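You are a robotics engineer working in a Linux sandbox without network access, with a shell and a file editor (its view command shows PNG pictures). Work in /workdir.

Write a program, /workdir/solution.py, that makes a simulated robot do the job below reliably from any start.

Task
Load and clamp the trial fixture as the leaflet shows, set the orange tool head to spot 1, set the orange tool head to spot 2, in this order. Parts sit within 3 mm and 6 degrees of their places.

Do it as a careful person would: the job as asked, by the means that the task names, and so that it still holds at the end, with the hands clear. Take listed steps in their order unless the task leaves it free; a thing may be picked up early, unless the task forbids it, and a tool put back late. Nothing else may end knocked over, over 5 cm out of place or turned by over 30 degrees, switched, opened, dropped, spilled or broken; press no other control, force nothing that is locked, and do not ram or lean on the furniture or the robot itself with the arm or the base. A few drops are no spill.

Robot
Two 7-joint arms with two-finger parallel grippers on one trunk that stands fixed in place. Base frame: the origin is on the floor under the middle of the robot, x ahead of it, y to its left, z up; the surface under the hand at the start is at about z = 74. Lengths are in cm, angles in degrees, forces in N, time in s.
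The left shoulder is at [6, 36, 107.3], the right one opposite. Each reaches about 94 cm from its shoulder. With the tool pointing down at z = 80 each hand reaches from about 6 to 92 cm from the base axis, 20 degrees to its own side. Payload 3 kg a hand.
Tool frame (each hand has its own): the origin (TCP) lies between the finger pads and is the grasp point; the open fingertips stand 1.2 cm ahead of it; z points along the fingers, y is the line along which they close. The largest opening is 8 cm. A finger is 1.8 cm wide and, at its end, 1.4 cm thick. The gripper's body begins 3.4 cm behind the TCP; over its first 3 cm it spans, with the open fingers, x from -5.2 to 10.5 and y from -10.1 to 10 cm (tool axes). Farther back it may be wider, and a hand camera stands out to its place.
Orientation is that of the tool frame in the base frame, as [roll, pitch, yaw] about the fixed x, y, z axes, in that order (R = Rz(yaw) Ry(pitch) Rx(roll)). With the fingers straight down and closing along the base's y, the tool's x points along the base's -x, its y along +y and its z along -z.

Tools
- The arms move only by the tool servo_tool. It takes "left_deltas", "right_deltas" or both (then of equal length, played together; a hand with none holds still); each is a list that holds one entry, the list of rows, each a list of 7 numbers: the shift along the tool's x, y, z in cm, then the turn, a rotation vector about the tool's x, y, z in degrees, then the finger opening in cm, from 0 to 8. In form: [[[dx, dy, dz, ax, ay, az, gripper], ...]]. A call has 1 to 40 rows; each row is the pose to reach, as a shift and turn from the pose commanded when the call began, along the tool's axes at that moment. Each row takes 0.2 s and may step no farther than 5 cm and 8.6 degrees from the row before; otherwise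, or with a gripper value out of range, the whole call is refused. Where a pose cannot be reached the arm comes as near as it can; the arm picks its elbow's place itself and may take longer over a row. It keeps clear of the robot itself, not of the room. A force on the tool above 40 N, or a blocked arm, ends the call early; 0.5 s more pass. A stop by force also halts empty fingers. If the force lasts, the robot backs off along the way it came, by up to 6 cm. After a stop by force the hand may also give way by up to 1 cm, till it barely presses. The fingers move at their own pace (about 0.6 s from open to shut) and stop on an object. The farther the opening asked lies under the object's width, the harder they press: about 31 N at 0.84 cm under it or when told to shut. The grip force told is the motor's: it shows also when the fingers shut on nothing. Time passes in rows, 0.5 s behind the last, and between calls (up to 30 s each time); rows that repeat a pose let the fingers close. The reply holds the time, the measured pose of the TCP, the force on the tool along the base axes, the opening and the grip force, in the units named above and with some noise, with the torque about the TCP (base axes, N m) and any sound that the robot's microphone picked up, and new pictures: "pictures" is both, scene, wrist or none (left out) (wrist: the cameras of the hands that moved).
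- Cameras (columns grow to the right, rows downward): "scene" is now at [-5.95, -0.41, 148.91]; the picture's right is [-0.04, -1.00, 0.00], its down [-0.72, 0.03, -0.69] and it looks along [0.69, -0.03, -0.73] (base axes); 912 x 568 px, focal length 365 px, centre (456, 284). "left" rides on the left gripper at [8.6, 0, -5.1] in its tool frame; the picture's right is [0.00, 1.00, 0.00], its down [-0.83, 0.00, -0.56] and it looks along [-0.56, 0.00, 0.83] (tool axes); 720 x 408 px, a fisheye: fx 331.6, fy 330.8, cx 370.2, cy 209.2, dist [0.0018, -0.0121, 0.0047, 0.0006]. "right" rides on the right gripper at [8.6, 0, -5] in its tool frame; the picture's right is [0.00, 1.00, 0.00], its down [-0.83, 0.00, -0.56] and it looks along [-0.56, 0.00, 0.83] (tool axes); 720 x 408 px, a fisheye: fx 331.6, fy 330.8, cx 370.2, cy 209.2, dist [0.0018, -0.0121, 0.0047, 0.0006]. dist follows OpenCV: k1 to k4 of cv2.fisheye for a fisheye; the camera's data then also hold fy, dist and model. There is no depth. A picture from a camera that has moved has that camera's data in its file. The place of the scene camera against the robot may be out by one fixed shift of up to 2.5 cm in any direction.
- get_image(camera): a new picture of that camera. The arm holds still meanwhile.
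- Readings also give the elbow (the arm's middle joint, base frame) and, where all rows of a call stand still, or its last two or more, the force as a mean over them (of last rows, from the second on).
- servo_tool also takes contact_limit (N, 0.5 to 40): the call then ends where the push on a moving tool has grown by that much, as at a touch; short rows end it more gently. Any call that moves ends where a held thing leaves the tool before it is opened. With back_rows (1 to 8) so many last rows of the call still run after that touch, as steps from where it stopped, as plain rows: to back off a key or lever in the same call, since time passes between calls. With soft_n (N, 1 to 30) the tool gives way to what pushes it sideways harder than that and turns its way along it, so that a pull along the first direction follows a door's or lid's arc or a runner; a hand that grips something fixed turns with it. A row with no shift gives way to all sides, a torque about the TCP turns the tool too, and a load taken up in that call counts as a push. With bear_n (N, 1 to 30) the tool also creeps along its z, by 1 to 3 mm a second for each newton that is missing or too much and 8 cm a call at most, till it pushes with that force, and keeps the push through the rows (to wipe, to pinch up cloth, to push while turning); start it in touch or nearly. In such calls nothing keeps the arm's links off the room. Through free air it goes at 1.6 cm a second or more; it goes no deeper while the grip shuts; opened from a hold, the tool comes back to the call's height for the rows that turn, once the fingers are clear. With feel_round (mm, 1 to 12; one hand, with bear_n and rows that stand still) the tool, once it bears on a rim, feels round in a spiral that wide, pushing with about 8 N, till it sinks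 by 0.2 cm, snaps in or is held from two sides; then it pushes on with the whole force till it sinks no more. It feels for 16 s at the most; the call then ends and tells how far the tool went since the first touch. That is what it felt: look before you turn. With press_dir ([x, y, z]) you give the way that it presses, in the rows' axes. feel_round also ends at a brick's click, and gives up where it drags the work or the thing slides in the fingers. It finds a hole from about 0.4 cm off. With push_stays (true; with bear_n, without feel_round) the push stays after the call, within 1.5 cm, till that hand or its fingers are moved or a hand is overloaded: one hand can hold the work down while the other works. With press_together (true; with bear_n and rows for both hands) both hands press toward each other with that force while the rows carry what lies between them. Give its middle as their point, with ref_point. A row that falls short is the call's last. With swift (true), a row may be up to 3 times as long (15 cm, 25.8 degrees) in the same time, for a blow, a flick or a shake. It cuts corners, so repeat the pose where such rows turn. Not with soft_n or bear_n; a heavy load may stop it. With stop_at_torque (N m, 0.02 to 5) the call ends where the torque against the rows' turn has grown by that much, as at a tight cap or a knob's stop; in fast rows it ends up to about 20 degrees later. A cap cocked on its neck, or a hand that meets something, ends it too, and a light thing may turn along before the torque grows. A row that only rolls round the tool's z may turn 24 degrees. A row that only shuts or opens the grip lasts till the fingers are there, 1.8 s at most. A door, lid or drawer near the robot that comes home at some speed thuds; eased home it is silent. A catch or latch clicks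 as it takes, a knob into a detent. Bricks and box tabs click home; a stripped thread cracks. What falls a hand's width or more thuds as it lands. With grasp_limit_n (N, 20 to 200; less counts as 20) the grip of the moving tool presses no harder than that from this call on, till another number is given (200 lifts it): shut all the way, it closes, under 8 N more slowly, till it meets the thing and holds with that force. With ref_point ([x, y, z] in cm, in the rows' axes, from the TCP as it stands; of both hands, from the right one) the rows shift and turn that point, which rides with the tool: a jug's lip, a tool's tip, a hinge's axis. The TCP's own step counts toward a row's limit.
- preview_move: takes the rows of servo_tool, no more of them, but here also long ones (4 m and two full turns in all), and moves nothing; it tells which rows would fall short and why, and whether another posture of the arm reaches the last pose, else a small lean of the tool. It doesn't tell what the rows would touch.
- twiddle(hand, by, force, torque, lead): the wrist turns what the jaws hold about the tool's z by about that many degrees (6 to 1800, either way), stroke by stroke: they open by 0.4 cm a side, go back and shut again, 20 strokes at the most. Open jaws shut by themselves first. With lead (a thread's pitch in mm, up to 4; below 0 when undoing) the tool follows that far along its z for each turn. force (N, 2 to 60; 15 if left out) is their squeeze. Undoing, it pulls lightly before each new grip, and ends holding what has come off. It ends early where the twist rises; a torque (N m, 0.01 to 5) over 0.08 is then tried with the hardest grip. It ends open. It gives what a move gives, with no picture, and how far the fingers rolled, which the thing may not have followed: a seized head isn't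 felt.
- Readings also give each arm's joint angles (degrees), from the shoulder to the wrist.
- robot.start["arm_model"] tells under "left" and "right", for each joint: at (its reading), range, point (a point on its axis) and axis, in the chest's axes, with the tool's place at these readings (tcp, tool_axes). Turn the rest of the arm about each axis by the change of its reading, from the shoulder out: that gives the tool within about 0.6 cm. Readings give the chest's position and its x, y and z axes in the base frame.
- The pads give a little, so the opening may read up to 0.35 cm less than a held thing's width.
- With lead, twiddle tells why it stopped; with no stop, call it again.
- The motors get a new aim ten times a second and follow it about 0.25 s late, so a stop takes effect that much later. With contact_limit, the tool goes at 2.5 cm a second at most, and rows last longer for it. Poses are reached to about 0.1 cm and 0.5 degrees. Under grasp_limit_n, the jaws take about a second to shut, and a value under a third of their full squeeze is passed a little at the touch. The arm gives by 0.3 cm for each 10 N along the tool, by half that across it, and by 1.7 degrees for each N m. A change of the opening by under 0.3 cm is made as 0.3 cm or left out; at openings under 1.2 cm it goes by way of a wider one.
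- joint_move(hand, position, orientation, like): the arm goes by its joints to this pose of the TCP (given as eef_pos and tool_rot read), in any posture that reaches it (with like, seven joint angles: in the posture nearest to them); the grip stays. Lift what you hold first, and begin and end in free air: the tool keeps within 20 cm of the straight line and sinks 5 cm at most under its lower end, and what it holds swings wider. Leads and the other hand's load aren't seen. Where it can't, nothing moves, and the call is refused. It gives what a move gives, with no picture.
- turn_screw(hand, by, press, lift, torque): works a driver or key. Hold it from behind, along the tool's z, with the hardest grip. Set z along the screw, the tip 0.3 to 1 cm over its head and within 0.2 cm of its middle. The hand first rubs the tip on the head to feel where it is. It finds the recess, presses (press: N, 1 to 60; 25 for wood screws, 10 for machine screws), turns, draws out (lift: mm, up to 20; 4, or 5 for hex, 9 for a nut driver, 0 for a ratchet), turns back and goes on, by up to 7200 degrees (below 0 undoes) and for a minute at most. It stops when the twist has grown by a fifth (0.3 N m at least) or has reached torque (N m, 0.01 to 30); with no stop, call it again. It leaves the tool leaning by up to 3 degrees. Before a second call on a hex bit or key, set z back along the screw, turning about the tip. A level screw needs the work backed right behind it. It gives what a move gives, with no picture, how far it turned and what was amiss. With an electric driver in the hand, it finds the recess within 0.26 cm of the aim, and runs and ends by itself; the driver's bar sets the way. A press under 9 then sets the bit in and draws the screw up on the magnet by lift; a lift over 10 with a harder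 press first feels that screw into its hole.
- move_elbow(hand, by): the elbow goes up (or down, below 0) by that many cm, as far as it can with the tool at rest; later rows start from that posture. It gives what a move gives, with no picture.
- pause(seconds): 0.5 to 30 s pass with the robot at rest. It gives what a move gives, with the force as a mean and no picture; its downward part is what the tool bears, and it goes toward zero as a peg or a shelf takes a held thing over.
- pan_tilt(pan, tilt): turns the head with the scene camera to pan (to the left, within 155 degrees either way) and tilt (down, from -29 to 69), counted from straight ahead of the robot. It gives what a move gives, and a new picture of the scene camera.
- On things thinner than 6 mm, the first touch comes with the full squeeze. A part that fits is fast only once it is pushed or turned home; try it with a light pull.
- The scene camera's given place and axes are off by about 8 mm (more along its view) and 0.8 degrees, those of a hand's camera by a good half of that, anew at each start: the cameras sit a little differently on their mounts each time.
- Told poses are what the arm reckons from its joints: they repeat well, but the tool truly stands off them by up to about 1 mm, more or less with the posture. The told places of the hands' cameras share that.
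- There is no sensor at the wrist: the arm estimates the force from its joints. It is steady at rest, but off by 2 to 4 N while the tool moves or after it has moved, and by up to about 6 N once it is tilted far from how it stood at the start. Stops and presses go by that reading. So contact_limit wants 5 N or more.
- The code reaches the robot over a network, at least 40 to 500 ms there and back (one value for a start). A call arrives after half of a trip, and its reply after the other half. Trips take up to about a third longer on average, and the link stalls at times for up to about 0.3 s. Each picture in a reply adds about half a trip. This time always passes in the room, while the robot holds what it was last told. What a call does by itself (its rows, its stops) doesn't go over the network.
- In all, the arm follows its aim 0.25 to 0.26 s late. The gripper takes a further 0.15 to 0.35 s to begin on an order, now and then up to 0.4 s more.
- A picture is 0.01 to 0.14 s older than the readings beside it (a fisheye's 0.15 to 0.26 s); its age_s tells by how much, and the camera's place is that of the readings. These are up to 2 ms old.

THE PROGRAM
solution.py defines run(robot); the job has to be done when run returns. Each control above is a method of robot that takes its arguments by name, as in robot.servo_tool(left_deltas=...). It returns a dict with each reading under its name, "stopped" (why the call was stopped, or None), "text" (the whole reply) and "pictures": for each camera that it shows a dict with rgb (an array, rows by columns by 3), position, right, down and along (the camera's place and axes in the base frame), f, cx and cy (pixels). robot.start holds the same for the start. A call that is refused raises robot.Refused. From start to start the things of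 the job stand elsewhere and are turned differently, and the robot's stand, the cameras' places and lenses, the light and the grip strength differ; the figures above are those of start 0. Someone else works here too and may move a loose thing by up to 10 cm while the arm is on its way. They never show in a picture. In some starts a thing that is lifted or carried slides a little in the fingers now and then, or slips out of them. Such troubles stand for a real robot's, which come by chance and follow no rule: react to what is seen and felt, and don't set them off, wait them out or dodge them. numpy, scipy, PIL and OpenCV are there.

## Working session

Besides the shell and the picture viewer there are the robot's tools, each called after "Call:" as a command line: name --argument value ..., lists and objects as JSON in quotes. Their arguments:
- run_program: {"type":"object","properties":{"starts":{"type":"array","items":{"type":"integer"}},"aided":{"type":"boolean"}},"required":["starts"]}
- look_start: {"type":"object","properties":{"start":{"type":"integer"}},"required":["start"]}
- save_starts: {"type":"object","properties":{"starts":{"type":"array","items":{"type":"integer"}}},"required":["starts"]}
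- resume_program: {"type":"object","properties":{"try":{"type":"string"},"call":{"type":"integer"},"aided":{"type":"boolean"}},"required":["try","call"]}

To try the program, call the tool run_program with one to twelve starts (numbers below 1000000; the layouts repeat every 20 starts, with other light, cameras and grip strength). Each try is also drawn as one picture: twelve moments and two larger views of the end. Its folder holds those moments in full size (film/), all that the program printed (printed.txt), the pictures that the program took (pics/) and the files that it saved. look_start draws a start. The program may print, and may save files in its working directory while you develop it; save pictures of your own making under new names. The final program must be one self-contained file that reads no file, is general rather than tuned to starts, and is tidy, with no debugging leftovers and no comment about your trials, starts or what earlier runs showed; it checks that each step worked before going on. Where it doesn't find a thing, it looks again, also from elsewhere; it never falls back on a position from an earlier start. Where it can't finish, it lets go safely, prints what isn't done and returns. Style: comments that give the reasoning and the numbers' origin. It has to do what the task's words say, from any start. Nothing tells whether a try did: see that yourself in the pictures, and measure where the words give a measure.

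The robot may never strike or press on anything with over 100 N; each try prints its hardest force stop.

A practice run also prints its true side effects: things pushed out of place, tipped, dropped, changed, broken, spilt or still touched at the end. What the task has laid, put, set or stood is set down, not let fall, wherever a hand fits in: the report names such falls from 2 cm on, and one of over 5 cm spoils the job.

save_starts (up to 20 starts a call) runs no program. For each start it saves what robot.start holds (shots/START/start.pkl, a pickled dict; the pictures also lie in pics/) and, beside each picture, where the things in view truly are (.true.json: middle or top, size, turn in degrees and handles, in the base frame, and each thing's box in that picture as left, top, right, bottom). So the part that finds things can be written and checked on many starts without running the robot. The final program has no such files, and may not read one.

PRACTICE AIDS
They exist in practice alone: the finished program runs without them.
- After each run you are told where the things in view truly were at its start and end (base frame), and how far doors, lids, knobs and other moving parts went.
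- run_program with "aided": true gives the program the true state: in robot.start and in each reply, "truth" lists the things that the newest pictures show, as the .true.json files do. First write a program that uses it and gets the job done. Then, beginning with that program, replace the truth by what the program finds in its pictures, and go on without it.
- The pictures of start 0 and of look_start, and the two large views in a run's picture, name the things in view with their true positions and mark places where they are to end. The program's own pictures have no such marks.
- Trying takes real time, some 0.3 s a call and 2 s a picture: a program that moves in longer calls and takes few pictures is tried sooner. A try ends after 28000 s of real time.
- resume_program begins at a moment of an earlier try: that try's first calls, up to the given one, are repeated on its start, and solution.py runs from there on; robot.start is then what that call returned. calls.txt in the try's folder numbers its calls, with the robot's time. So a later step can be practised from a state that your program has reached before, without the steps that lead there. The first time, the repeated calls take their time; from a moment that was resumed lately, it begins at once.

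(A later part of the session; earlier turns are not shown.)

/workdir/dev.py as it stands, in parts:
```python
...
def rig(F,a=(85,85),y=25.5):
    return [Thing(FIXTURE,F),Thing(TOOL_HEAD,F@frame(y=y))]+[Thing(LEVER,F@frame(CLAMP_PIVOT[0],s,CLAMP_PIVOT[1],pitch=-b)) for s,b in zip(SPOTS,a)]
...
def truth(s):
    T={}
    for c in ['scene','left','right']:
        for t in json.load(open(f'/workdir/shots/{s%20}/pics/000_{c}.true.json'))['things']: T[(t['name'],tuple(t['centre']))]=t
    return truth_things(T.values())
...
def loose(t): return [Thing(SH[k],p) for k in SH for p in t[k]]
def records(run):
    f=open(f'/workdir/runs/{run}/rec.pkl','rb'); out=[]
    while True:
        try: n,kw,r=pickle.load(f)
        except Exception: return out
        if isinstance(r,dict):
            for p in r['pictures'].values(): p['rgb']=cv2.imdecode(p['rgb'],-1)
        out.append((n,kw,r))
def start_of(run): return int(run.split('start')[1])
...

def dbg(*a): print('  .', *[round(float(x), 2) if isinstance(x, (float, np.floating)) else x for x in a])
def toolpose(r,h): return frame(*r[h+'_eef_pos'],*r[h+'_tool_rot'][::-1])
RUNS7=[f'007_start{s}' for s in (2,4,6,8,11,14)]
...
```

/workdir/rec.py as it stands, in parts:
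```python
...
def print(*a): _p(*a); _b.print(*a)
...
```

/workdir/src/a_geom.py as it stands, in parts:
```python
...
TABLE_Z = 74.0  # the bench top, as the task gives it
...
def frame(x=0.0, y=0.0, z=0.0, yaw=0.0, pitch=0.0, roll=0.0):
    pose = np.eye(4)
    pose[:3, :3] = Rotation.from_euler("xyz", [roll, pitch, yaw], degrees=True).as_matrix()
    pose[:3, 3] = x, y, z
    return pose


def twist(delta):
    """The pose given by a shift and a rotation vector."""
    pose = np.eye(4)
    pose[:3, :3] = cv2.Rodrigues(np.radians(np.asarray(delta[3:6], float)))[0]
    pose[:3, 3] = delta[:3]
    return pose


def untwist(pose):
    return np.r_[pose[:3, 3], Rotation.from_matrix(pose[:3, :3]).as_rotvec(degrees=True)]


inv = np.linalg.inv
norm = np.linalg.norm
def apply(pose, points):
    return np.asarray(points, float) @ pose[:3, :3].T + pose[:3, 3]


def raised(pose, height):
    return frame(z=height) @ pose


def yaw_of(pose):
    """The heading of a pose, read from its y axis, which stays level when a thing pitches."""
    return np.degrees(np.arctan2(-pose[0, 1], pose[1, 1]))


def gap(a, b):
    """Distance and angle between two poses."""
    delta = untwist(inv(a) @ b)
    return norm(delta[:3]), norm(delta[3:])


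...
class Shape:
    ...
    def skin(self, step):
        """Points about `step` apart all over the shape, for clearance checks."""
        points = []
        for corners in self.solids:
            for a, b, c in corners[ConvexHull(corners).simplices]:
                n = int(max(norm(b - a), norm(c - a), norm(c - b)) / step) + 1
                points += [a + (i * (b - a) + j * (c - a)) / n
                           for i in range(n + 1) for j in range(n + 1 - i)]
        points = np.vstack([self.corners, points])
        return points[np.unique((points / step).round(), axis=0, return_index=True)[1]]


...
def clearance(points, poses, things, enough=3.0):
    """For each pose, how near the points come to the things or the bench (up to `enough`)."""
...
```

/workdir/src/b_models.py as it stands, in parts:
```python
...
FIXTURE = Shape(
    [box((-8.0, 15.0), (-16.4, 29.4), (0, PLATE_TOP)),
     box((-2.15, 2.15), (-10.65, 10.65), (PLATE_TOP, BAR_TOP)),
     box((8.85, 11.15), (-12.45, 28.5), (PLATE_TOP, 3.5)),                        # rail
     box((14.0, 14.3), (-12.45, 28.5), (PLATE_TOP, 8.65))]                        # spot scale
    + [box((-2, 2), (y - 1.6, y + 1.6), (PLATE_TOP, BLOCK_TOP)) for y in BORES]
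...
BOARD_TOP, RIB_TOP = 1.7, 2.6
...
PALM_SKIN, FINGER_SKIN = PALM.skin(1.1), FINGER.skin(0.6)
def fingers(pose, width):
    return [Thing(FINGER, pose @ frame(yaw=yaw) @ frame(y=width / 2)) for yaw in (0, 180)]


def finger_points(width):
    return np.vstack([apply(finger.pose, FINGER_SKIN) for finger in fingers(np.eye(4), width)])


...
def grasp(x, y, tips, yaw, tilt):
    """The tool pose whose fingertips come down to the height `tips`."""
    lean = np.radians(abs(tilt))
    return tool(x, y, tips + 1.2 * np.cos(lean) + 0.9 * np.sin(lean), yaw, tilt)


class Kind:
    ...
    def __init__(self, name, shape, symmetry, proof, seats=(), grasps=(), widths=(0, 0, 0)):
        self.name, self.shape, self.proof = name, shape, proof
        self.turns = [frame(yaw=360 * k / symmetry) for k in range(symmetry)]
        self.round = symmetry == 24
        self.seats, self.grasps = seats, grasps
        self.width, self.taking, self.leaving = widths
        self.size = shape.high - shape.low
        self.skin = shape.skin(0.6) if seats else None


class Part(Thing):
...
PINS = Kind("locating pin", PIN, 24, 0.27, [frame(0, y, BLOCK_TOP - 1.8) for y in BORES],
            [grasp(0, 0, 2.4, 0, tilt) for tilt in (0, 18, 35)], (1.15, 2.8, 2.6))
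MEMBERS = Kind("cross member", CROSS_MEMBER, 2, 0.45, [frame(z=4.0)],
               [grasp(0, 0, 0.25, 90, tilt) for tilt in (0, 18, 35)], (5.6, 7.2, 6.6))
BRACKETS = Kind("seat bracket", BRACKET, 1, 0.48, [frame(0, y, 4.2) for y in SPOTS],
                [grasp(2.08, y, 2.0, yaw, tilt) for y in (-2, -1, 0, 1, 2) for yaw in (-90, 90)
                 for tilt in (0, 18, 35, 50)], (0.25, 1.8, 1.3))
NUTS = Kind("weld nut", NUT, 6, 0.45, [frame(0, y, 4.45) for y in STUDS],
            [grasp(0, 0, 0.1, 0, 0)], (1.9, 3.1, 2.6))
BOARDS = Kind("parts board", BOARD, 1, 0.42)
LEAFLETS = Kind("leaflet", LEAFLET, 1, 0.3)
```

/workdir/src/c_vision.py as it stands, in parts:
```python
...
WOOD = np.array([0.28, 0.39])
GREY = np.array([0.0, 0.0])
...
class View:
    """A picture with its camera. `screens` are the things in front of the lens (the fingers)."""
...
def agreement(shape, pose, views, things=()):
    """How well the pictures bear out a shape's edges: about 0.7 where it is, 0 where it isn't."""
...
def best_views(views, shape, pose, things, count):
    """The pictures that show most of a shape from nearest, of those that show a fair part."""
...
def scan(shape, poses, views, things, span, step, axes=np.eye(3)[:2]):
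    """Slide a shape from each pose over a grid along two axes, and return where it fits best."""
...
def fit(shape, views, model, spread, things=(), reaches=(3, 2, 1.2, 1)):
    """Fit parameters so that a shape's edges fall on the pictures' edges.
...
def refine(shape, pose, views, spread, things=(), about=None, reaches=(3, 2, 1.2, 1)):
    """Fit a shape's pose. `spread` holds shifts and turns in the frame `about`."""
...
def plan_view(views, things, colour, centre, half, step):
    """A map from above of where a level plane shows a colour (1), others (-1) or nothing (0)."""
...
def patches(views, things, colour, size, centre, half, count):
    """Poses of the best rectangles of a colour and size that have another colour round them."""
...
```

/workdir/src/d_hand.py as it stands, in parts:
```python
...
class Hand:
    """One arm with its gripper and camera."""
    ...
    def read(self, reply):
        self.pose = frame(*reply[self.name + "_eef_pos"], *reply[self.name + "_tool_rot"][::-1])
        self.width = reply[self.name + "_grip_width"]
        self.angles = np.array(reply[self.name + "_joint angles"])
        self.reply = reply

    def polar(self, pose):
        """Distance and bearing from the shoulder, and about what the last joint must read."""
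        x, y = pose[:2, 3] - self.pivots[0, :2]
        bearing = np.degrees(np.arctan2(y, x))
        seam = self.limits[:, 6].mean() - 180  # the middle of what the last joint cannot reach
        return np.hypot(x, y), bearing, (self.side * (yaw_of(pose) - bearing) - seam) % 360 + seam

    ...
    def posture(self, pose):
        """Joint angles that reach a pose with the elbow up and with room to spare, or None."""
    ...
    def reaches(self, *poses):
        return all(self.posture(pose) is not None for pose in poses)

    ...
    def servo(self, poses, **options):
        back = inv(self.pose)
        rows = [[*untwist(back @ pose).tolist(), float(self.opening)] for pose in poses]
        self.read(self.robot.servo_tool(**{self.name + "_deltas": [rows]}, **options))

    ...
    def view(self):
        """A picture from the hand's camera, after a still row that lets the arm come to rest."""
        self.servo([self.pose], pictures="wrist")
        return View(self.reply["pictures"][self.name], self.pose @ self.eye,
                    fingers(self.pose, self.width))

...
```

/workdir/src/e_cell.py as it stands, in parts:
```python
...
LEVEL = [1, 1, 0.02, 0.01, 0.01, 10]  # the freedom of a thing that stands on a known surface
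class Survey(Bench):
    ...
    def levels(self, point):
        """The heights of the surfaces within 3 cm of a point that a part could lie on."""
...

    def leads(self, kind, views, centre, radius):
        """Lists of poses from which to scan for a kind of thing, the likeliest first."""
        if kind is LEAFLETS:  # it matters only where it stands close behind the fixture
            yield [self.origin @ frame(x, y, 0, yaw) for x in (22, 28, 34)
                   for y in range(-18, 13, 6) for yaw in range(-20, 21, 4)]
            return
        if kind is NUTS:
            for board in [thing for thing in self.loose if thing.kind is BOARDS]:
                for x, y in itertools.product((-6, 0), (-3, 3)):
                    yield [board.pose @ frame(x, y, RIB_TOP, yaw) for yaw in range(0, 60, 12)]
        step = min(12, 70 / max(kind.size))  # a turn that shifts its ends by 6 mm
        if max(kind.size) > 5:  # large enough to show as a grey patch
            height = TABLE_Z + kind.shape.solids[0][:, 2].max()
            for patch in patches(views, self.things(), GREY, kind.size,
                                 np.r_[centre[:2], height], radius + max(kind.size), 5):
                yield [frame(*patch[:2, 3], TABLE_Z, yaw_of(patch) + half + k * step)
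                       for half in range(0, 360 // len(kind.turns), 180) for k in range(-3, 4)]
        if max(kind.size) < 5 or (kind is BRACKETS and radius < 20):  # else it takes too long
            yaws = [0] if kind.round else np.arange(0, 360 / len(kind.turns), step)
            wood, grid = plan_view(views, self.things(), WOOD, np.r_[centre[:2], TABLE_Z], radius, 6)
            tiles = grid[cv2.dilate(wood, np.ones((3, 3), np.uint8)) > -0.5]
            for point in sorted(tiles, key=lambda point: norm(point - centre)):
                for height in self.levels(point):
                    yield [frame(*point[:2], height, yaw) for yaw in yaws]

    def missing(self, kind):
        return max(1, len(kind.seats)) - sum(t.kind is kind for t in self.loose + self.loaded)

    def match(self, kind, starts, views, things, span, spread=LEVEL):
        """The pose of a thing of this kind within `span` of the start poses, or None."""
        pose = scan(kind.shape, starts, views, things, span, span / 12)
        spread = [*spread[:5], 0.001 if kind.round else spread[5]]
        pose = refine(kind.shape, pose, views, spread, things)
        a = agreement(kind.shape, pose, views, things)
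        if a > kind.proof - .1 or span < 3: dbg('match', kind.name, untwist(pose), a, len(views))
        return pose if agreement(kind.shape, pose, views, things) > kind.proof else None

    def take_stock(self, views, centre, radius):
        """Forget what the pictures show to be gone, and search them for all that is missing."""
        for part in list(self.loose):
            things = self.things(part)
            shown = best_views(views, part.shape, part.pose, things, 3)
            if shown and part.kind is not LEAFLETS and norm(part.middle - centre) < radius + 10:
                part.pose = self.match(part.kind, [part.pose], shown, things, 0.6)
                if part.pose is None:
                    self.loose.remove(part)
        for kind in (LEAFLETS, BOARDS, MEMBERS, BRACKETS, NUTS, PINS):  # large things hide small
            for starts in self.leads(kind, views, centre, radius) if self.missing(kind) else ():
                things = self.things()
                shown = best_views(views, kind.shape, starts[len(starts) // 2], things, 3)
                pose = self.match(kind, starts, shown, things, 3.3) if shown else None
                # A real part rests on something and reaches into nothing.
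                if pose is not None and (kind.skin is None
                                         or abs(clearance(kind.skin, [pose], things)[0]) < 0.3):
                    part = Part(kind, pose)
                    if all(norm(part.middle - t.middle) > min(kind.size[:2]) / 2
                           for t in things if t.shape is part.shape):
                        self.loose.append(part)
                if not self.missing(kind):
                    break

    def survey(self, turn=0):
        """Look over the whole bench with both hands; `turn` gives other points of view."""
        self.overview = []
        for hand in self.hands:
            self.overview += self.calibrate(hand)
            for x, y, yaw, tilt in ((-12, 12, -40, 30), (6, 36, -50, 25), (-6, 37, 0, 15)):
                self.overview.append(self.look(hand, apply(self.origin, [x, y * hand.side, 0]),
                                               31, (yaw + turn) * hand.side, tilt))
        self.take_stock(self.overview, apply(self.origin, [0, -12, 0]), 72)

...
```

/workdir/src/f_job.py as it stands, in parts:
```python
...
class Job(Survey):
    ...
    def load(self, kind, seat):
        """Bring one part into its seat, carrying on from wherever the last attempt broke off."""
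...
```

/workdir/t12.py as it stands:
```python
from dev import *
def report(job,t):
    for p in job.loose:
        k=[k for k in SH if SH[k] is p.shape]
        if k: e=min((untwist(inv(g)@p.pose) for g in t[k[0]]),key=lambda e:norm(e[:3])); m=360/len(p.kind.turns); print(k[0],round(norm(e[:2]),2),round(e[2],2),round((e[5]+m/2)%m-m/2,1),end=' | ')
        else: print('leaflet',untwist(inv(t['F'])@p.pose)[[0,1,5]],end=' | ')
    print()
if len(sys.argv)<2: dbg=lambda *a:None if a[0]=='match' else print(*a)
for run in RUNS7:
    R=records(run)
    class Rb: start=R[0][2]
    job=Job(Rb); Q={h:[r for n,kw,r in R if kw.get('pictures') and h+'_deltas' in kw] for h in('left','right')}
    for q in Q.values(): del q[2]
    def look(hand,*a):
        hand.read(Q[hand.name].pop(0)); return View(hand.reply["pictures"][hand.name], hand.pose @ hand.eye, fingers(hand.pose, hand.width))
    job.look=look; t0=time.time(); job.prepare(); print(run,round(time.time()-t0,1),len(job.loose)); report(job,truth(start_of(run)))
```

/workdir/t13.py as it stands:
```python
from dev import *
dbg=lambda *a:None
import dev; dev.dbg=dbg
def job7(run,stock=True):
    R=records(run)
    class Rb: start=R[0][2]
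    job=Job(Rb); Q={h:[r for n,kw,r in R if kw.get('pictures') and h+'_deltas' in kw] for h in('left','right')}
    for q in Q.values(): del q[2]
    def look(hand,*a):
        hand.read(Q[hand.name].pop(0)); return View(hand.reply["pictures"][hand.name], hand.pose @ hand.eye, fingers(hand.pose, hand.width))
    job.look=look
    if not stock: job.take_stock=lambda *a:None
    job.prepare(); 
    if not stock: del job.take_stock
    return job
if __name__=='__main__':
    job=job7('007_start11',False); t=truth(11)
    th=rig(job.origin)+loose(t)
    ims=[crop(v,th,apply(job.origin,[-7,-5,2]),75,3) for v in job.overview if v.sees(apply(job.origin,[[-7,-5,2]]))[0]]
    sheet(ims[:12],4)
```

```bash
cd /workdir && python - <<'E'
p='src/e_cell.py'; s=open(p).read()
old=s[s.index("    def match(self"):s.index("    def survey(self")]
new='''    def match(self, kind, starts, views, things, span, spread=LEVEL):
        """The pose of a thing of this kind within `span` of the start poses, or None."""
        pose = scan(kind.shape, starts, views, things, span, span / 12)
        spread = [*spread[:5], 0.001 if kind.round else spread[5]]
        pose = refine(kind.shape, pose, views, spread, things)
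        dbg('match', kind.name, untwist(pose), agreement(kind.shape, pose, views, things), len(views), span)
        return pose if agreement(kind.shape, pose, views, things) > kind.proof else None

    def follow(self, kind, starts, views):
        """Follow up a lead. Returns the agreement and the pose, if two pictures bear it out."""
        shape, things = kind.shape, self.things()
        shown = best_views(views, shape, starts[len(starts) // 2], things, 3)
        pose = scan(shape, starts, shown, things, 3.3, 0.275)
        if agreement(shape, pose, shown, things) > 0.1:
            shown = best_views(views, shape, pose, things, 4)
            pose = self.match(kind, [pose], shown, things, 1) if len(shown) > 1 else None
            # A real part rests on something and reaches into nothing.
            if pose is not None and (kind.skin is None
                                     or abs(clearance(kind.skin, [pose], things)[0]) < 0.3):
                return agreement(shape, pose, shown, things), pose
        return None

    def take_stock(self, views, centre, radius):
        """Forget what the pictures show to be gone, and search them for all that is missing."""
        for part in list(self.loose):
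            things = self.things(part)
            shown = best_views(views, part.shape, part.pose, things, 3)
            if shown and part.kind is not LEAFLETS and norm(part.middle - centre) < radius + 10:
                part.pose = self.match(part.kind, [part.pose], shown, things, 0.6)
                if part.pose is None:
                    self.loose.remove(part)
        for kind in (LEAFLETS, BOARDS, MEMBERS, BRACKETS, NUTS, PINS):  # large things hide small
            leads = self.leads(kind, views, centre, radius) if self.missing(kind) else ()
            found = filter(None, [self.follow(kind, starts, views) for starts in leads])
            for _, pose in sorted(found, key=lambda find: -find[0]):
                part = Part(kind, pose)
                if self.missing(kind) and all(
                        norm(part.middle - other.middle) > min(kind.size[:2]) * 0.9
                        for other in self.loose + self.loaded if other.kind is kind):
                    self.loose.append(part)

'''
s=s.replace(old,new)
s=s.replace('''            yield [self.origin @ frame(x, y, 0, yaw) for x in (22, 28, 34)
                   for y in range(-18, 13, 6) for yaw in range(-20, 21, 4)]
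''','''            for y in range(-18, 13, 6):
                yield [self.origin @ frame(x, y, 0, yaw) for x in (22, 28, 34)
                       for yaw in range(-20, 21, 4)]
''')
open(p,'w').write(s)
p='src/a_geom.py'; s=open(p).read()
s=s.replace('''        """Points about `step` apart all over the shape, for clearance checks."""
        points = []
        for corners in self.solids:
''','''        """Points about `step` apart all over the shape and in its core, for clearance checks."""
        points = [corners.mean(0) for corners in self.solids]
        for corners in self.solids:
''')
open(p,'w').write(s)
p='dev.py'; s=open(p).read()
s=s.replace("def dbg(*a): print(","QUIET={'match'}\ndef dbg(*a):\n    if a[0] not in QUIET: print(")
open(p,'w').write(s)
E
sed -i '/^if len(sys.argv)<2/d' t12.py; sed -i '/^dbg=lambda/d;/^import dev/d' t13.py
python -c "
from dev import *
print(PINS.skin[norm(PINS.skin[:,:2],axis=1)<.3], len(PINS.skin))"
time python t12.py | grep -v calib
```

```text
[[-0.23 -0.18  0.  ]
 [-0.   -0.    0.9 ]
 [-0.   -0.    1.95]
 [-0.    0.    3.33]
 [ 0.24  0.    4.3 ]] 74
007_start2 48.2 11
leaflet [ 25.02  -1.31 -15.18] | board 0.08 -0.01 -0.5 | cross 0.05 -0.09 -0.2 | bracket 0.06 -0.03 0.5 | bracket 0.01 -0.05 0.0 | nut 0.07 -0.05 -0.6 | nut 0.03 -0.04 -0.6 | nut 0.14 -0.05 -0.8 | nut 0.05 -0.06 1.5 | pin 0.03 -0.01 0.0 | pin 0.06 0.01 -0.0 | 
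007_start4 58.6 10
board 0.08 -0.09 -0.2 | cross 0.11 -0.13 0.3 | bracket 0.02 -0.01 0.7 | bracket 0.06 -0.06 -0.4 | nut 0.11 -0.14 -0.4 | nut 0.08 -0.14 0.2 | nut 0.04 -0.14 0.7 | nut 0.06 -0.14 0.1 | pin 0.03 -0.01 -0.0 | pin 0.09 -0.03 0.0 | 
007_start6 37.6 11
leaflet [26.54 -1.97 -2.15] | board 0.01 0.0 -0.4 | cross 0.02 -0.05 0.3 | bracket 0.02 -0.08 -0.9 | bracket 0.03 -0.06 -0.5 | nut 0.08 -0.01 0.6 | nut 0.03 -0.02 -1.3 | nut 0.05 -0.01 1.1 | nut 0.08 -0.01 1.5 | pin 0.05 -0.01 0.0 | pin 0.02 0.02 -0.0 | 
007_start8 44.4 11
leaflet [ 22.79 -18.91   3.43] | board 0.05 -0.03 0.0 | cross 0.12 -0.04 -0.0 | bracket 0.08 -0.04 -0.3 | bracket 0.08 0.01 0.5 | nut 0.02 -0.07 1.2 | nut 0.02 -0.06 -0.5 | nut 0.03 -0.06 0.7 | nut 0.02 -0.05 1.2 | pin 0.08 0.0 0.0 | pin 0.08 -0.01 0.0 | 
007_start11 47.3 11
leaflet [27.45 -2.48 16.49] | board 0.12 -0.04 -0.6 | cross 0.13 -0.09 -0.7 | bracket 0.01 -0.1 -0.2 | bracket 0.13 -0.06 -0.4 | nut 0.12 -0.08 1.9 | nut 0.12 -0.08 0.9 | nut 0.13 -0.08 -0.7 | nut 0.07 -0.08 -0.5 | pin 0.01 0.01 -0.0 | pin 0.2 -0.01 0.0 | 
007_start14 38.2 11
leaflet [26.92  3.63 -5.11] | board 0.13 -0.03 0.0 | cross 0.18 -0.07 0.1 | bracket 0.07 -0.03 -0.6 | bracket 0.05 -0.0 0.1 | nut 0.11 -0.08 -0.3 | nut 0.13 -0.08 0.3 | nut 0.11 -0.07 -1.2 | nut 0.12 -0.07 0.5 | pin 0.18 -0.01 0.0 | pin 0.14 -0.02 -0.0 | 
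real	4m36.159s
user	4m53.256s
sys	0m1.252s
```

```bash
cd /workdir && python - <<'E'
p='src/e_cell.py'; s=open(p).read()
old=s[s.index("    def leads(self"):s.index("    def missing(self")]
new='''    def leads(self, kind, views, centre, radius):
        """Batches of leads, the likeliest first. A lead is a list of poses to scan from."""
        if kind is LEAFLETS:  # it matters only where it stands close behind the fixture
            yield [[self.origin @ frame(x, y, 0, yaw) for x in (22, 28, 34)
                    for yaw in range(-20, 21, 4)] for y in range(-18, 13, 6)]
            return
        if kind is NUTS:
            yield [[board.pose @ frame(x, y, RIB_TOP, yaw) for yaw in range(0, 60, 12)]
                   for board in self.loose if board.kind is BOARDS for x in (-6, 0) for y in (-3, 3)]
        step = min(12, 70 / max(kind.size))  # a turn that shifts its ends by 6 mm
        if not kind.small:  # it shows as a grey patch
            height = TABLE_Z + kind.shape.solids[0][:, 2].max()
            yield [[frame(*patch[:2, 3], TABLE_Z, yaw_of(patch) + half + k * step)
                    for half in range(0, 360 // len(kind.turns), 180) for k in range(-3, 4)]
                   for patch in patches(views, self.things(), GREY, kind.size,
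                                        np.r_[centre[:2], height], radius + max(kind.size), 5)]
        if kind.small or (kind is BRACKETS and radius < 20):  # else it takes too long
            yaws = [0] if kind.round else np.arange(0, 360 / len(kind.turns), step)
            wood, grid = plan_view(views, self.things(), WOOD, np.r_[centre[:2], TABLE_Z], radius, 6)
            yield [[frame(*point[:2], height, yaw) for yaw in yaws]
                   for point in grid[cv2.dilate(wood, np.ones((3, 3), np.uint8)) > -0.5]
                   if any(20 < hand.polar(frame(*point))[0] < 90 for hand in self.hands)
                   for height in self.levels(point)]

'''
s=s.replace(old,new)
s=s.replace('''"""Follow up a lead. Returns the agreement and the pose, if two pictures bear it out."""''','''"""Follow up a lead. Returns the agreement and the pose, if the pictures bear it out."""''')
s=s.replace('''            pose = self.match(kind, [pose], shown, things, 1) if len(shown) > 1 else None
''','''            if len(shown) < (2 if kind.small else 1):  # in one picture any screw looks like a pin
                return None
            pose = self.match(kind, [pose], shown, things, 1)
''')
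open(p,'w').write(s)
p='src/b_models.py'; s=open(p).read()
s=s.replace('''        self.size = shape.high - shape.low
''','''        self.size = shape.high - shape.low
        self.small = max(self.size) < 5
''')
open(p,'w').write(s)
E
cat > fake.py <<'E'
from dev import *
import dev
class Fake:
    class Refused(Exception): pass
    def __init__(s,n):
        s.start=pickle.load(open(f'/workdir/shots/{n}/start.pkl','rb')); s.r=dict(s.start); s.calls=s.rows=s.pics=0; s.worst=(9,); s.unreach=0
    def servo_tool(s,**kw):
        h='left' if 'left_deltas' in kw else 'right'; rows=np.array(kw[h+'_deltas'][0]); T=toolpose(s.r,h)
        P=[T@twist(r) for r in rows]; assert len(P)<=40
        for a,b in zip([T]+P,P): g=gap(a,b); assert g[0]<=5 and g[1]<=8.6,g
        hand=[x for x in s.job.hands if x.name==h][0]
        if gap(T,P[-1])[0]>7:
            c=clearance(hand.points(),P[2:],s.job.things()); 
            if c.min()<s.worst[0]: s.worst=(round(c.min(),2),s.calls,int(c.argmin()),len(P),hand.part and hand.part.kind.name)
            bad=[p for p in P[::3] if hand.posture(p) is None]
            if bad: s.unreach+=1; s.job.note('UNREACH',h,*bad[0][:3,3].round(),round(yaw_of(bad[0])))
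        s.calls+=1; s.rows+=len(P); s.pics+='pictures' in kw
        r=s.r=dict(s.r); r[h+'_eef_pos']=P[-1][:3,3].tolist(); r[h+'_tool_rot']=Rotation.from_matrix(P[-1][:3,:3]).as_euler('xyz',degrees=True).tolist()
        r[h+'_grip_width']=rows[-1][6] or s.w; r['stopped']=None; r[h+'_joint angles']=[0]*7
        return r
class FJ(Job):
    def note(s,*a): s.notes.append(' '.join(map(str,a)))
    def match(s,kind,starts,*a): return starts[0]
    def measure_hold(s,hand): hand.view(); hand.part.pose=hand.pose@hand.hold
    def fixture_in(s,*a): return s.origin
    def pick(s,part,hand,stance):
        s.robot.w=part.kind.width; s.note('|',part.kind.name.split()[1][:3],hand.name[0],round(yaw_of(stance)),round(np.degrees(np.arcsin(stance[2,0])))); super().pick(part,hand,stance)
    def insert(s,hand,seat,stance): s.note('>',round(yaw_of(stance))); super().insert(hand,seat,stance)
    def set_aside(s,hand,goal=None): p=hand.part; super().set_aside(hand,goal); s.note('ASIDE',*apply(inv(s.origin),p.pose[:3,3])[:2].round())
    def take_hold(s,hand,pose,w): s.robot.w=w; s.note('|',hand.name[0]); super().take_hold(hand,pose,w)
def fake(n):
    r=Fake(n); job=r.job=FJ(r); job.notes=[]; t=truth(n); job.origin=t['F']
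    K={'bracket':BRACKETS,'nut':NUTS,'cross':MEMBERS,'board':BOARDS,'pin':PINS}
    job.loose=[Part(K[k],p) for k in K for p in t[k]]
    def pv(views,things,colour,centre,half,step):
        line=np.arange(-half,half+step/2,step); grid=np.stack(np.meshgrid(line,line,[0],indexing='ij'),-1)[:,:,0]+centre
        l=apply(inv(job.origin),grid); return ((l[...,0]>-21.7)&(l[...,0]<22)&(abs(l[...,1])<55))*2.-1,grid
    dev.plan_view=pv
    return r,job
Hand.view=lambda h:h.servo([h.pose],pictures='wrist')
if __name__=='__main__':
  QUIET.update(['choose','aim','left','seat','aside'])
  for n in map(int,sys.argv[1:]):
    r,job=fake(n); t0=time.time()
    try:
        for kind in (PINS,MEMBERS,BRACKETS,NUTS):
            for seat in kind.seats: job.load(kind,seat)
    except Failed as e: job.note('FAILED',e)
    print(n,f'{time.time()-t0:.0f}s c{r.calls} r{r.rows} p{r.pics}',r.worst,*job.notes,flush=True)
E
export OMP_NUM_THREADS=1 OPENBLAS_NUM_THREADS=1; (python fake.py 0 1 2 3 4 5 6 7 8 9 > o1 2>&1 & python fake.py 10 11 12 13 14 15 16 17 18 19 > o2 2>&1; wait); cat o1 o2
```

```text
0 4s c131 r908 p36 (np.float64(0.82), 37, 23, 27, 'cross member') | pin l -75 0 > -120 | pin r 60 0 > 90 | mem r 3 0 > 90 | bra l 104 35 > -90 | bra l -53 35 > 90 | nut r 15 0 > 0 | nut r 6 0 > 0 | nut r 32 0 > 0 | nut r 49 0 > 0
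1 4s c131 r960 p36 (np.float64(0.83), 38, 24, 28, 'cross member') | pin l -75 0 > -120 | pin r 30 0 > 90 | mem l 3 0 > -90 | bra l -60 35 > -90 | bra l 138 18 > 90 | nut l -62 0 > 0 | nut l -88 0 > 0 | nut l -105 0 > 0 | nut r 49 0 > 0
2 1s c37 r258 p10 (np.float64(1.2), 8, 0, 29, 'locating pin') | pin l -75 0 > -120 | pin r 60 0 > 90 | mem r 179 35 FAILED there is no room to set the cross member down
3 3s c129 r885 p36 (np.float64(0.82), 36, 24, 28, 'cross member') | pin r 30 0 > 90 | pin r 30 0 > 90 | mem r 0 0 > 90 | bra l -112 35 > -90 | bra l -173 18 > -90 | nut r 3 0 > 0 | nut r -6 0 > 0 | nut r 20 0 > 0 | nut r 37 0 > 0
4 2s c61 r439 p16 (np.float64(0.82), 40, 25, 29, 'cross member') | pin l 180 18 > -15 | pin r 60 0 > 90 | mem l 7 0 > -90 | bra l -102 35 > -90 FAILED no seat bracket is found where a hand can take it
5 4s c131 r944 p36 (np.float64(0.82), 39, 25, 29, 'cross member') | pin l -75 0 > -120 | pin r 30 0 > 90 | mem l 170 18 > -90 | bra l 49 35 > 90 | bra l 33 35 > -90 | nut l -62 0 > 0 | nut l -88 0 > 0 | nut l -105 0 > 0 | nut r 49 0 > 0
6 1s c29 r183 p8 (np.float64(1.32), 22, 0, 13, 'locating pin') | pin l -60 0 > -120 | pin l -75 18 > -75 FAILED no cross member is found where a hand can take it
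7 2s c39 r289 p10 (np.float64(1.9), 23, 11, 15, 'locating pin') | pin l -75 0 > -120 | pin r 60 0 > 90 | mem l -178 35 FAILED there is no room to set the cross member down
8 2s c39 r272 p10 (np.float64(1.14), 9, 0, 29, 'locating pin') | pin l 180 18 > -15 | pin r 30 0 > 90 | mem r 7 35 FAILED there is no room to set the cross member down
9 4s c130 r906 p36 (np.float64(0.83), 38, 20, 24, 'cross member') | pin l -90 0 > -120 | pin r 30 0 > 90 | mem l -84 0 > -90 | bra l 43 35 > 90 | bra l 46 18 > -90 | nut l -70 0 > 0 | nut r 24 0 > 0 | nut r 41 0 > 0 | nut r 7 0 > 0
10 4s c146 r1064 p39 (np.float64(0.82), 37, 22, 26, 'cross member') | pin l -75 0 > -120 | pin r 30 0 > 90 | mem r 14 18 > 90 | bra l -147 35 > 90 | bra l 31 0 ASIDE -11.0 -26.0 | bra r 135 35 > 90 | nut r 10 0 > 0 | nut r 27 0 > 0 | nut r 44 0 > 0 | nut r 1 0 > 0
11 1s c15 r109 p4 (np.float64(1.9), 8, 30, 34, 'locating pin') | pin r 15 0 > 90 FAILED no locating pin is found where a hand can take it
12 2s c59 r429 p16 (np.float64(0.82), 37, 24, 28, 'cross member') | pin l -75 0 > -120 | pin r 15 0 > 90 | mem r -3 0 > 90 | bra l -106 35 > -90 FAILED no seat bracket is found where a hand can take it
13 1s c30 r211 p8 (np.float64(1.9), 8, 22, 26, 'locating pin') | pin l -75 0 > -120 | pin r 45 0 > 90 FAILED no cross member is found where a hand can take it
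14 4s c161 r1161 p42 (np.float64(0.83), 51, 23, 27, 'cross member') | pin r 15 0 ASIDE -14.0 -17.0 | pin l -60 0 > -120 | pin r 120 18 > 0 | mem r 6 0 > 90 | bra l 116 35 > -90 | bra r 162 18 > 90 | nut r 0 0 ASIDE -14.0 -17.0 | nut l -60 0 > 0 | nut r 34 0 > 0 | nut r 17 0 > 0 | nut r -9 0 > 0
15 5s c146 r1051 p39 (np.float64(0.82), 39, 24, 28, 'cross member') | pin r 30 0 > 90 | pin l -90 0 > -90 | mem r 179 18 > 90 | bra l 75 35 > 90 | bra l -37 18 ASIDE -11.0 40.0 | bra l -90 35 > -90 | nut l -60 0 > 0 | nut l -86 0 > 0 | nut r 51 0 > 0 | nut l -103 0 > 0
16 5s c144 r1004 p39 (np.float64(0.82), 51, 25, 29, 'cross member') | pin r 15 0 ASIDE -14.0 -14.0 | pin l -75 18 > -15 | pin r 30 0 > 90 | mem r -6 0 > 90 | bra l 44 18 > -90 | bra r 88 35 > 90 | nut r 0 0 > 0 | nut r 34 0 > 0 | nut r -9 0 > 0 | nut r 17 0 > 0
17 1s c30 r221 p8 (np.float64(1.9), 8, 28, 32, 'locating pin') | pin l -90 0 > -120 | pin r 45 0 > 90 FAILED no cross member is found where a hand can take it
18 4s c132 r921 p36 (np.float64(0.82), 37, 24, 28, 'cross member') | pin l -90 0 > -120 | pin r 45 0 > 90 | mem r -3 0 > 90 | bra l 15 35 > -90 | bra l 95 35 > -90 | nut r 22 0 > 0 | nut r 13 0 > 0 | nut r 39 0 > 0 | nut r 56 0 > 0
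19 2s c44 r305 p12 (np.float64(0.82), 37, 27, 31, 'cross member') | pin l -75 0 > -120 | pin r 60 0 > 90 | mem r 11 0 > 90 FAILED no seat bracket is found where a hand can take it
```

```bash
cd /workdir && cat > t15.py <<'E'
from fake import *
def setup(n,upto):
    r,job=fake(n)
    for kind in (PINS,MEMBERS,BRACKETS,NUTS):
        if kind is upto: break
        job.loose=[p for p in job.loose if p.kind is not kind]; job.loaded+=[Part(kind,job.origin@s) for s in kind.seats]
    return job
def room(job,part,st,op):
    th=job.things(part); ab=[raised(st,h) for h in (.7,2.7,4.7)]
    return clearance(finger_points(op),ab,th,2).min(),clearance(PALM_SKIN,[st,ab[2]],th,2).min()
def best(job,part,fam,op,n=2):
    o=[]
    for a in fam:
        for k,t in enumerate(part.kind.turns):
            st=part.pose@t@grasp(*a); f,p=room(job,part,st,op); o.append((round(min(f+.4,p),1),-abs(a[4])-5*abs(a[1]),round(f,1),round(p,1),a,round(yaw_of(st)),st))
    o.sort(key=lambda x:x[:2],reverse=True); out=[]
    for x in o:
        h=''.join(h.name[0] for h in job.hands if h.reaches(x[-1],raised(x[-1],10)))
        if h: out.append(f'{x[2]},{x[3]} {x[4]} {x[5]}{h}')
        if len(out)>=n: break
    return '; '.join(out)
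if __name__=='__main__':
  for n in (2,6,7,8,13,17):
    job=setup(n,MEMBERS); p=[p for p in job.loose if p.kind is MEMBERS][0]; print(n,untwist(inv(job.origin)@p.pose)[[0,1,5]])
    for d in (0,1.5,3): print('  ',best(job,p,[(0,y,.25,90,t) for y in {d,-d} for t in (-30,-15,0,18,35)],7.2,1),end='')
    print('  W',best(job,p,[(x,0,.35,90,t) for x in (-2.7,2.7) for t in (-15,0,18,35)],1.8,1))
  job=setup(2,MEMBERS); p=Part(MEMBERS,job.origin@MEMBERS.seats[0])
  for y in (-3,-1.5,0,1.5,3): print(y,[np.round(room(job,p,p.pose@grasp(0,y,.25,90,t),6.6),1).tolist() for t in (-30,-15,0,18,27,35)])
  for n in (4,12,19,10,11,7,2,6,13):
    job=setup(n,BRACKETS)
    for p in [p for p in job.loose if p.kind is BRACKETS]:
      if abs(apply(inv(job.origin),p.middle)[1])<14:
        print(n,untwist(inv(job.origin)@p.pose)[[0,1,5]],end='')
        for z in (2,2.8): print('  ',best(job,p,[(2.08,y,z,a,t) for y in (-2,-1,0,1,2) for a in (-90,90) for t in (-35,-18,0,18,35,50)],1.8,1),end='')
        print()
  job=setup(11,PINS)
  for p in [p for p in job.loose if p.kind is PINS]: print(best(job,p,[(0,0,2.4,0,t) for t in (-35,-18,0,18,35,50)],2.8,4))
E
python t15.py
```

```text
2 [ -1.1 -22.4  89. ]
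   0.8,0.9 (0, 0, 0.25, 90, 35) 179lr   0.9,1.2 (0, 1.5, 0.25, 90, 18) 179lr   0.9,1.2 (0, 3, 0.25, 90, 0) 179lr  W 1.0,1.4 (-2.7, 0, 0.35, 90, 0) 179lr
6 [  1.  -22.7  90. ]
   0.9,0.1 (0, 0, 0.25, 90, 18) 0r   0.9,1.3 (0, 1.5, 0.25, 90, 18) 0r   1.0,1.3 (0, 3, 0.25, 90, 0) 0lr  W 1.0,1.6 (-2.7, 0, 0.35, 90, 0) 180lr
7 [ -1.4 -22.4  92. ]
   0.8,1.3 (0, 0, 0.25, 90, 35) -178l   0.9,1.5 (0, -1.5, 0.25, 90, -15) 2lr   1.0,1.3 (0, 3, 0.25, 90, 0) -178lr  W 1.0,1.4 (-2.7, 0, 0.35, 90, 0) -178lr
8 [  2.4 -21.7 -83. ]
   0.3,0.9 (0, 0, 0.25, 90, -30) -173r   0.1,1.4 (0, -1.5, 0.25, 90, -15) -173r   0.5,1.0 (0, -3, 0.25, 90, -30) 7lr  W 1.0,1.4 (2.7, 0, 0.35, 90, 0) 7lr
13 [  7.2 -21.4 -78. ]
   -0.0,1.0 (0, 0, 0.25, 90, -15) -168lr   0.4,1.0 (0, 1.5, 0.25, 90, -30) -168lr   0.7,1.2 (0, -3, 0.25, 90, 35) 12lr  W 1.0,2.0 (-2.7, 0, 0.35, 90, 0) -168lr
17 [  6.1 -20.7 -85. ]
   -0.6,1.3 (0, 0, 0.25, 90, 0) 5lr   -0.5,0.2 (0, -1.5, 0.25, 90, -15) 5lr   -0.4,0.4 (0, 3, 0.25, 90, 18) -175lr  W 1.0,1.5 (-2.7, 0, 0.35, 90, 0) -175r
-3 [[0.1, -0.2], [0.8, -0.4], [1.1, 0.6], [1.1, 1.8], [1.1, 1.2], [1.0, 0.4]]
-1.5 [[1.1, -0.3], [1.1, 0.5], [1.1, 1.8], [1.1, 1.7], [1.1, 1.0], [1.1, 0.2]]
0 [[1.1, -0.1], [1.1, 1.3], [1.1, 1.7], [1.1, 1.1], [1.1, 0.2], [1.1, -0.4]]
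1.5 [[1.1, -0.4], [1.1, 1.5], [1.1, 1.7], [1.1, 0.2], [1.1, -0.3], [1.1, -0.0]]
3 [[1.1, -0.2], [1.1, 1.7], [1.1, 0.6], [0.7, -0.1], [0.3, -0.0], [-0.1, -0.2]]
4 [-14.45  10.31 -14.  ]   1.7,0.4 (2.08, 1, 2, -90, -18) -104l   1.9,1.2 (2.08, 2, 2.8, -90, -18) -104l
12 [-16.02   5.04 -60.  ]   1.1,-0.2 (2.08, 0, 2, -90, 0) -150lr   -0.3,0.1 (2.08, 2, 2.8, 90, -18) 30lr
19 [-14.74  -2.47 -37.  ]   1.1,-0.1 (2.08, 2, 2, 90, 18) 53lr   1.0,-0.0 (2.08, 2, 2.8, 90, 18) 53lr
10 [-15.87   8.06 123.  ]   2.0,2.0 (2.08, 2, 2, 90, 35) -147lr   2.0,2.0 (2.08, 2, 2.8, -90, -35) 33r
11 [-13.44   9.03 -30.  ]   -0.2,-0.1 (2.08, 1, 2, -90, -35) -120lr   0.1,0.4 (2.08, 2, 2.8, -90, -35) -120lr
11 [-15.    -1.05 -85.  ]   1.6,1.9 (2.08, -2, 2, -90, 18) -175lr   1.5,2.0 (2.08, -2, 2.8, -90, 18) -175lr
7 [-15.15   9.49  17.  ]   2.0,2.0 (2.08, 2, 2, 90, 35) 107l   2.0,2.0 (2.08, 1, 2.8, -90, -18) -73l
2 [ -14.26   -8.07 -147.  ]   0.6,0.8 (2.08, -2, 2, -90, 35) 123r   0.4,1.0 (2.08, -2, 2.8, -90, 35) 123r
6 [-13.69   9.75 104.  ]   1.6,2.0 (2.08, 2, 2, 90, 50) -166r   1.6,2.0 (2.08, 2, 2.8, 90, 50) -166r
13 [-15.24   6.03 -39.  ]   0.4,0.8 (2.08, -1, 2, -90, 18) -129lr   0.5,0.9 (2.08, -1, 2.8, -90, 18) -129lr
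0.1,0.7 (0, 0, 2.4, 0, 18) 90r; -0.1,0.3 (0, 0, 2.4, 0, 18) 75lr; -0.3,0.2 (0, 0, 2.4, 0, 35) 60lr; -0.1,0.1 (0, 0, 2.4, 0, 35) 90lr
2.0,2.0 (0, 0, 2.4, 0, 0) 0r; 2.0,2.0 (0, 0, 2.4, 0, 0) 15r; 2.0,2.0 (0, 0, 2.4, 0, 0) 30r; 2.0,2.0 (0, 0, 2.4, 0, 0) 45r
```

```bash
cd /workdir && cat > t16.py <<'E'
from t13 import *
for run in RUNS7:
    R=records(run); t=truth(start_of(run)); print(run,end=' ')
    class Rb: start=R[0][2]
    for h in('left','right'):
        hand=Hand(Rb,h); rs=[r for n,kw,r in R if kw.get('pictures') and h+'_deltas' in kw]
        T=[toolpose(r,h) for r in rs]; V=[View(r['pictures'][h],p@hand.eye,fingers(p,8)) for r,p in zip(rs,T)]
        if run==RUNS7[0]: print([(*apply(inv(t['F']),p[:3,3]).round().tolist(),round(yaw_of(p))) for p in T])
        for sel,re in (([0,1,3,4],(8,8,5,3,2,1.2)),([0,1,3,4],(8,8,5,3,2,2,2,1.2,1.2,1,1)),([0,1,2,3,4],(8,8,5,3,2,2,2,1.2,1.2,1,1)),(range(8),(8,8,5,3,2,2,2,1.2,1.2,1,1))):
            F=t['F']@frame(.3,.3,0,.5)
            x=fit(FIXTURE,[V[i] for i in sel],lambda x:(F@twist([*x[:3],0,0,x[3]]),[T[i]@twist(x[4:])@hand.eye for i in sel]),[1,1,.05,1]+[.6]*6,rig(F)[1:],re)
            print(round(x[3]+.5,2),end=' ')
        print('|',end=' ')
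    print()
E
python t16.py
```

```text
007_start2 [(-5.0, 3.0, 30.0, 0), (0.0, -1.0, 16.0, 35), (-1.0, 4.0, 16.0, 0), (3.0, -3.0, 17.0, -55), (1.0, 8.0, 18.0, -90), (-10.0, 10.0, 21.0, -40), (0.0, 40.0, 24.0, -50), (-11.0, 38.0, 23.0, 0)]
0.22 0.23 0.11 0.04 | [(-9.0, -4.0, 30.0, 0), (-0.0, 0.0, 16.0, -35), (-1.0, -4.0, 16.0, 0), (2.0, -12.0, 20.0, 55), (0.0, -9.0, 18.0, 90), (-10.0, -10.0, 21.0, 40), (9.0, -33.0, 24.0, 50), (-7.0, -36.0, 23.0, 0)]
0.01 -0.01 0.07 0.02 | 
007_start4 -0.17 -0.19 -0.11 -0.04 | -0.03 -0.07 -0.11 -0.06 | 
007_start6 -0.36 -0.38 -0.28 -0.09 | 0.04 0.03 0.01 0.02 | 
007_start8 -0.42 -0.43 -0.33 -0.02 | -0.13 -0.14 -0.08 -0.04 | 
007_start11 -0.29 -0.31 -0.36 -0.01 | -0.09 -0.11 -0.23 -0.07 | 
007_start14 0.06 0.05 -0.09 -0.05 | -0.04 -0.07 -0.05 -0.02 | 
```

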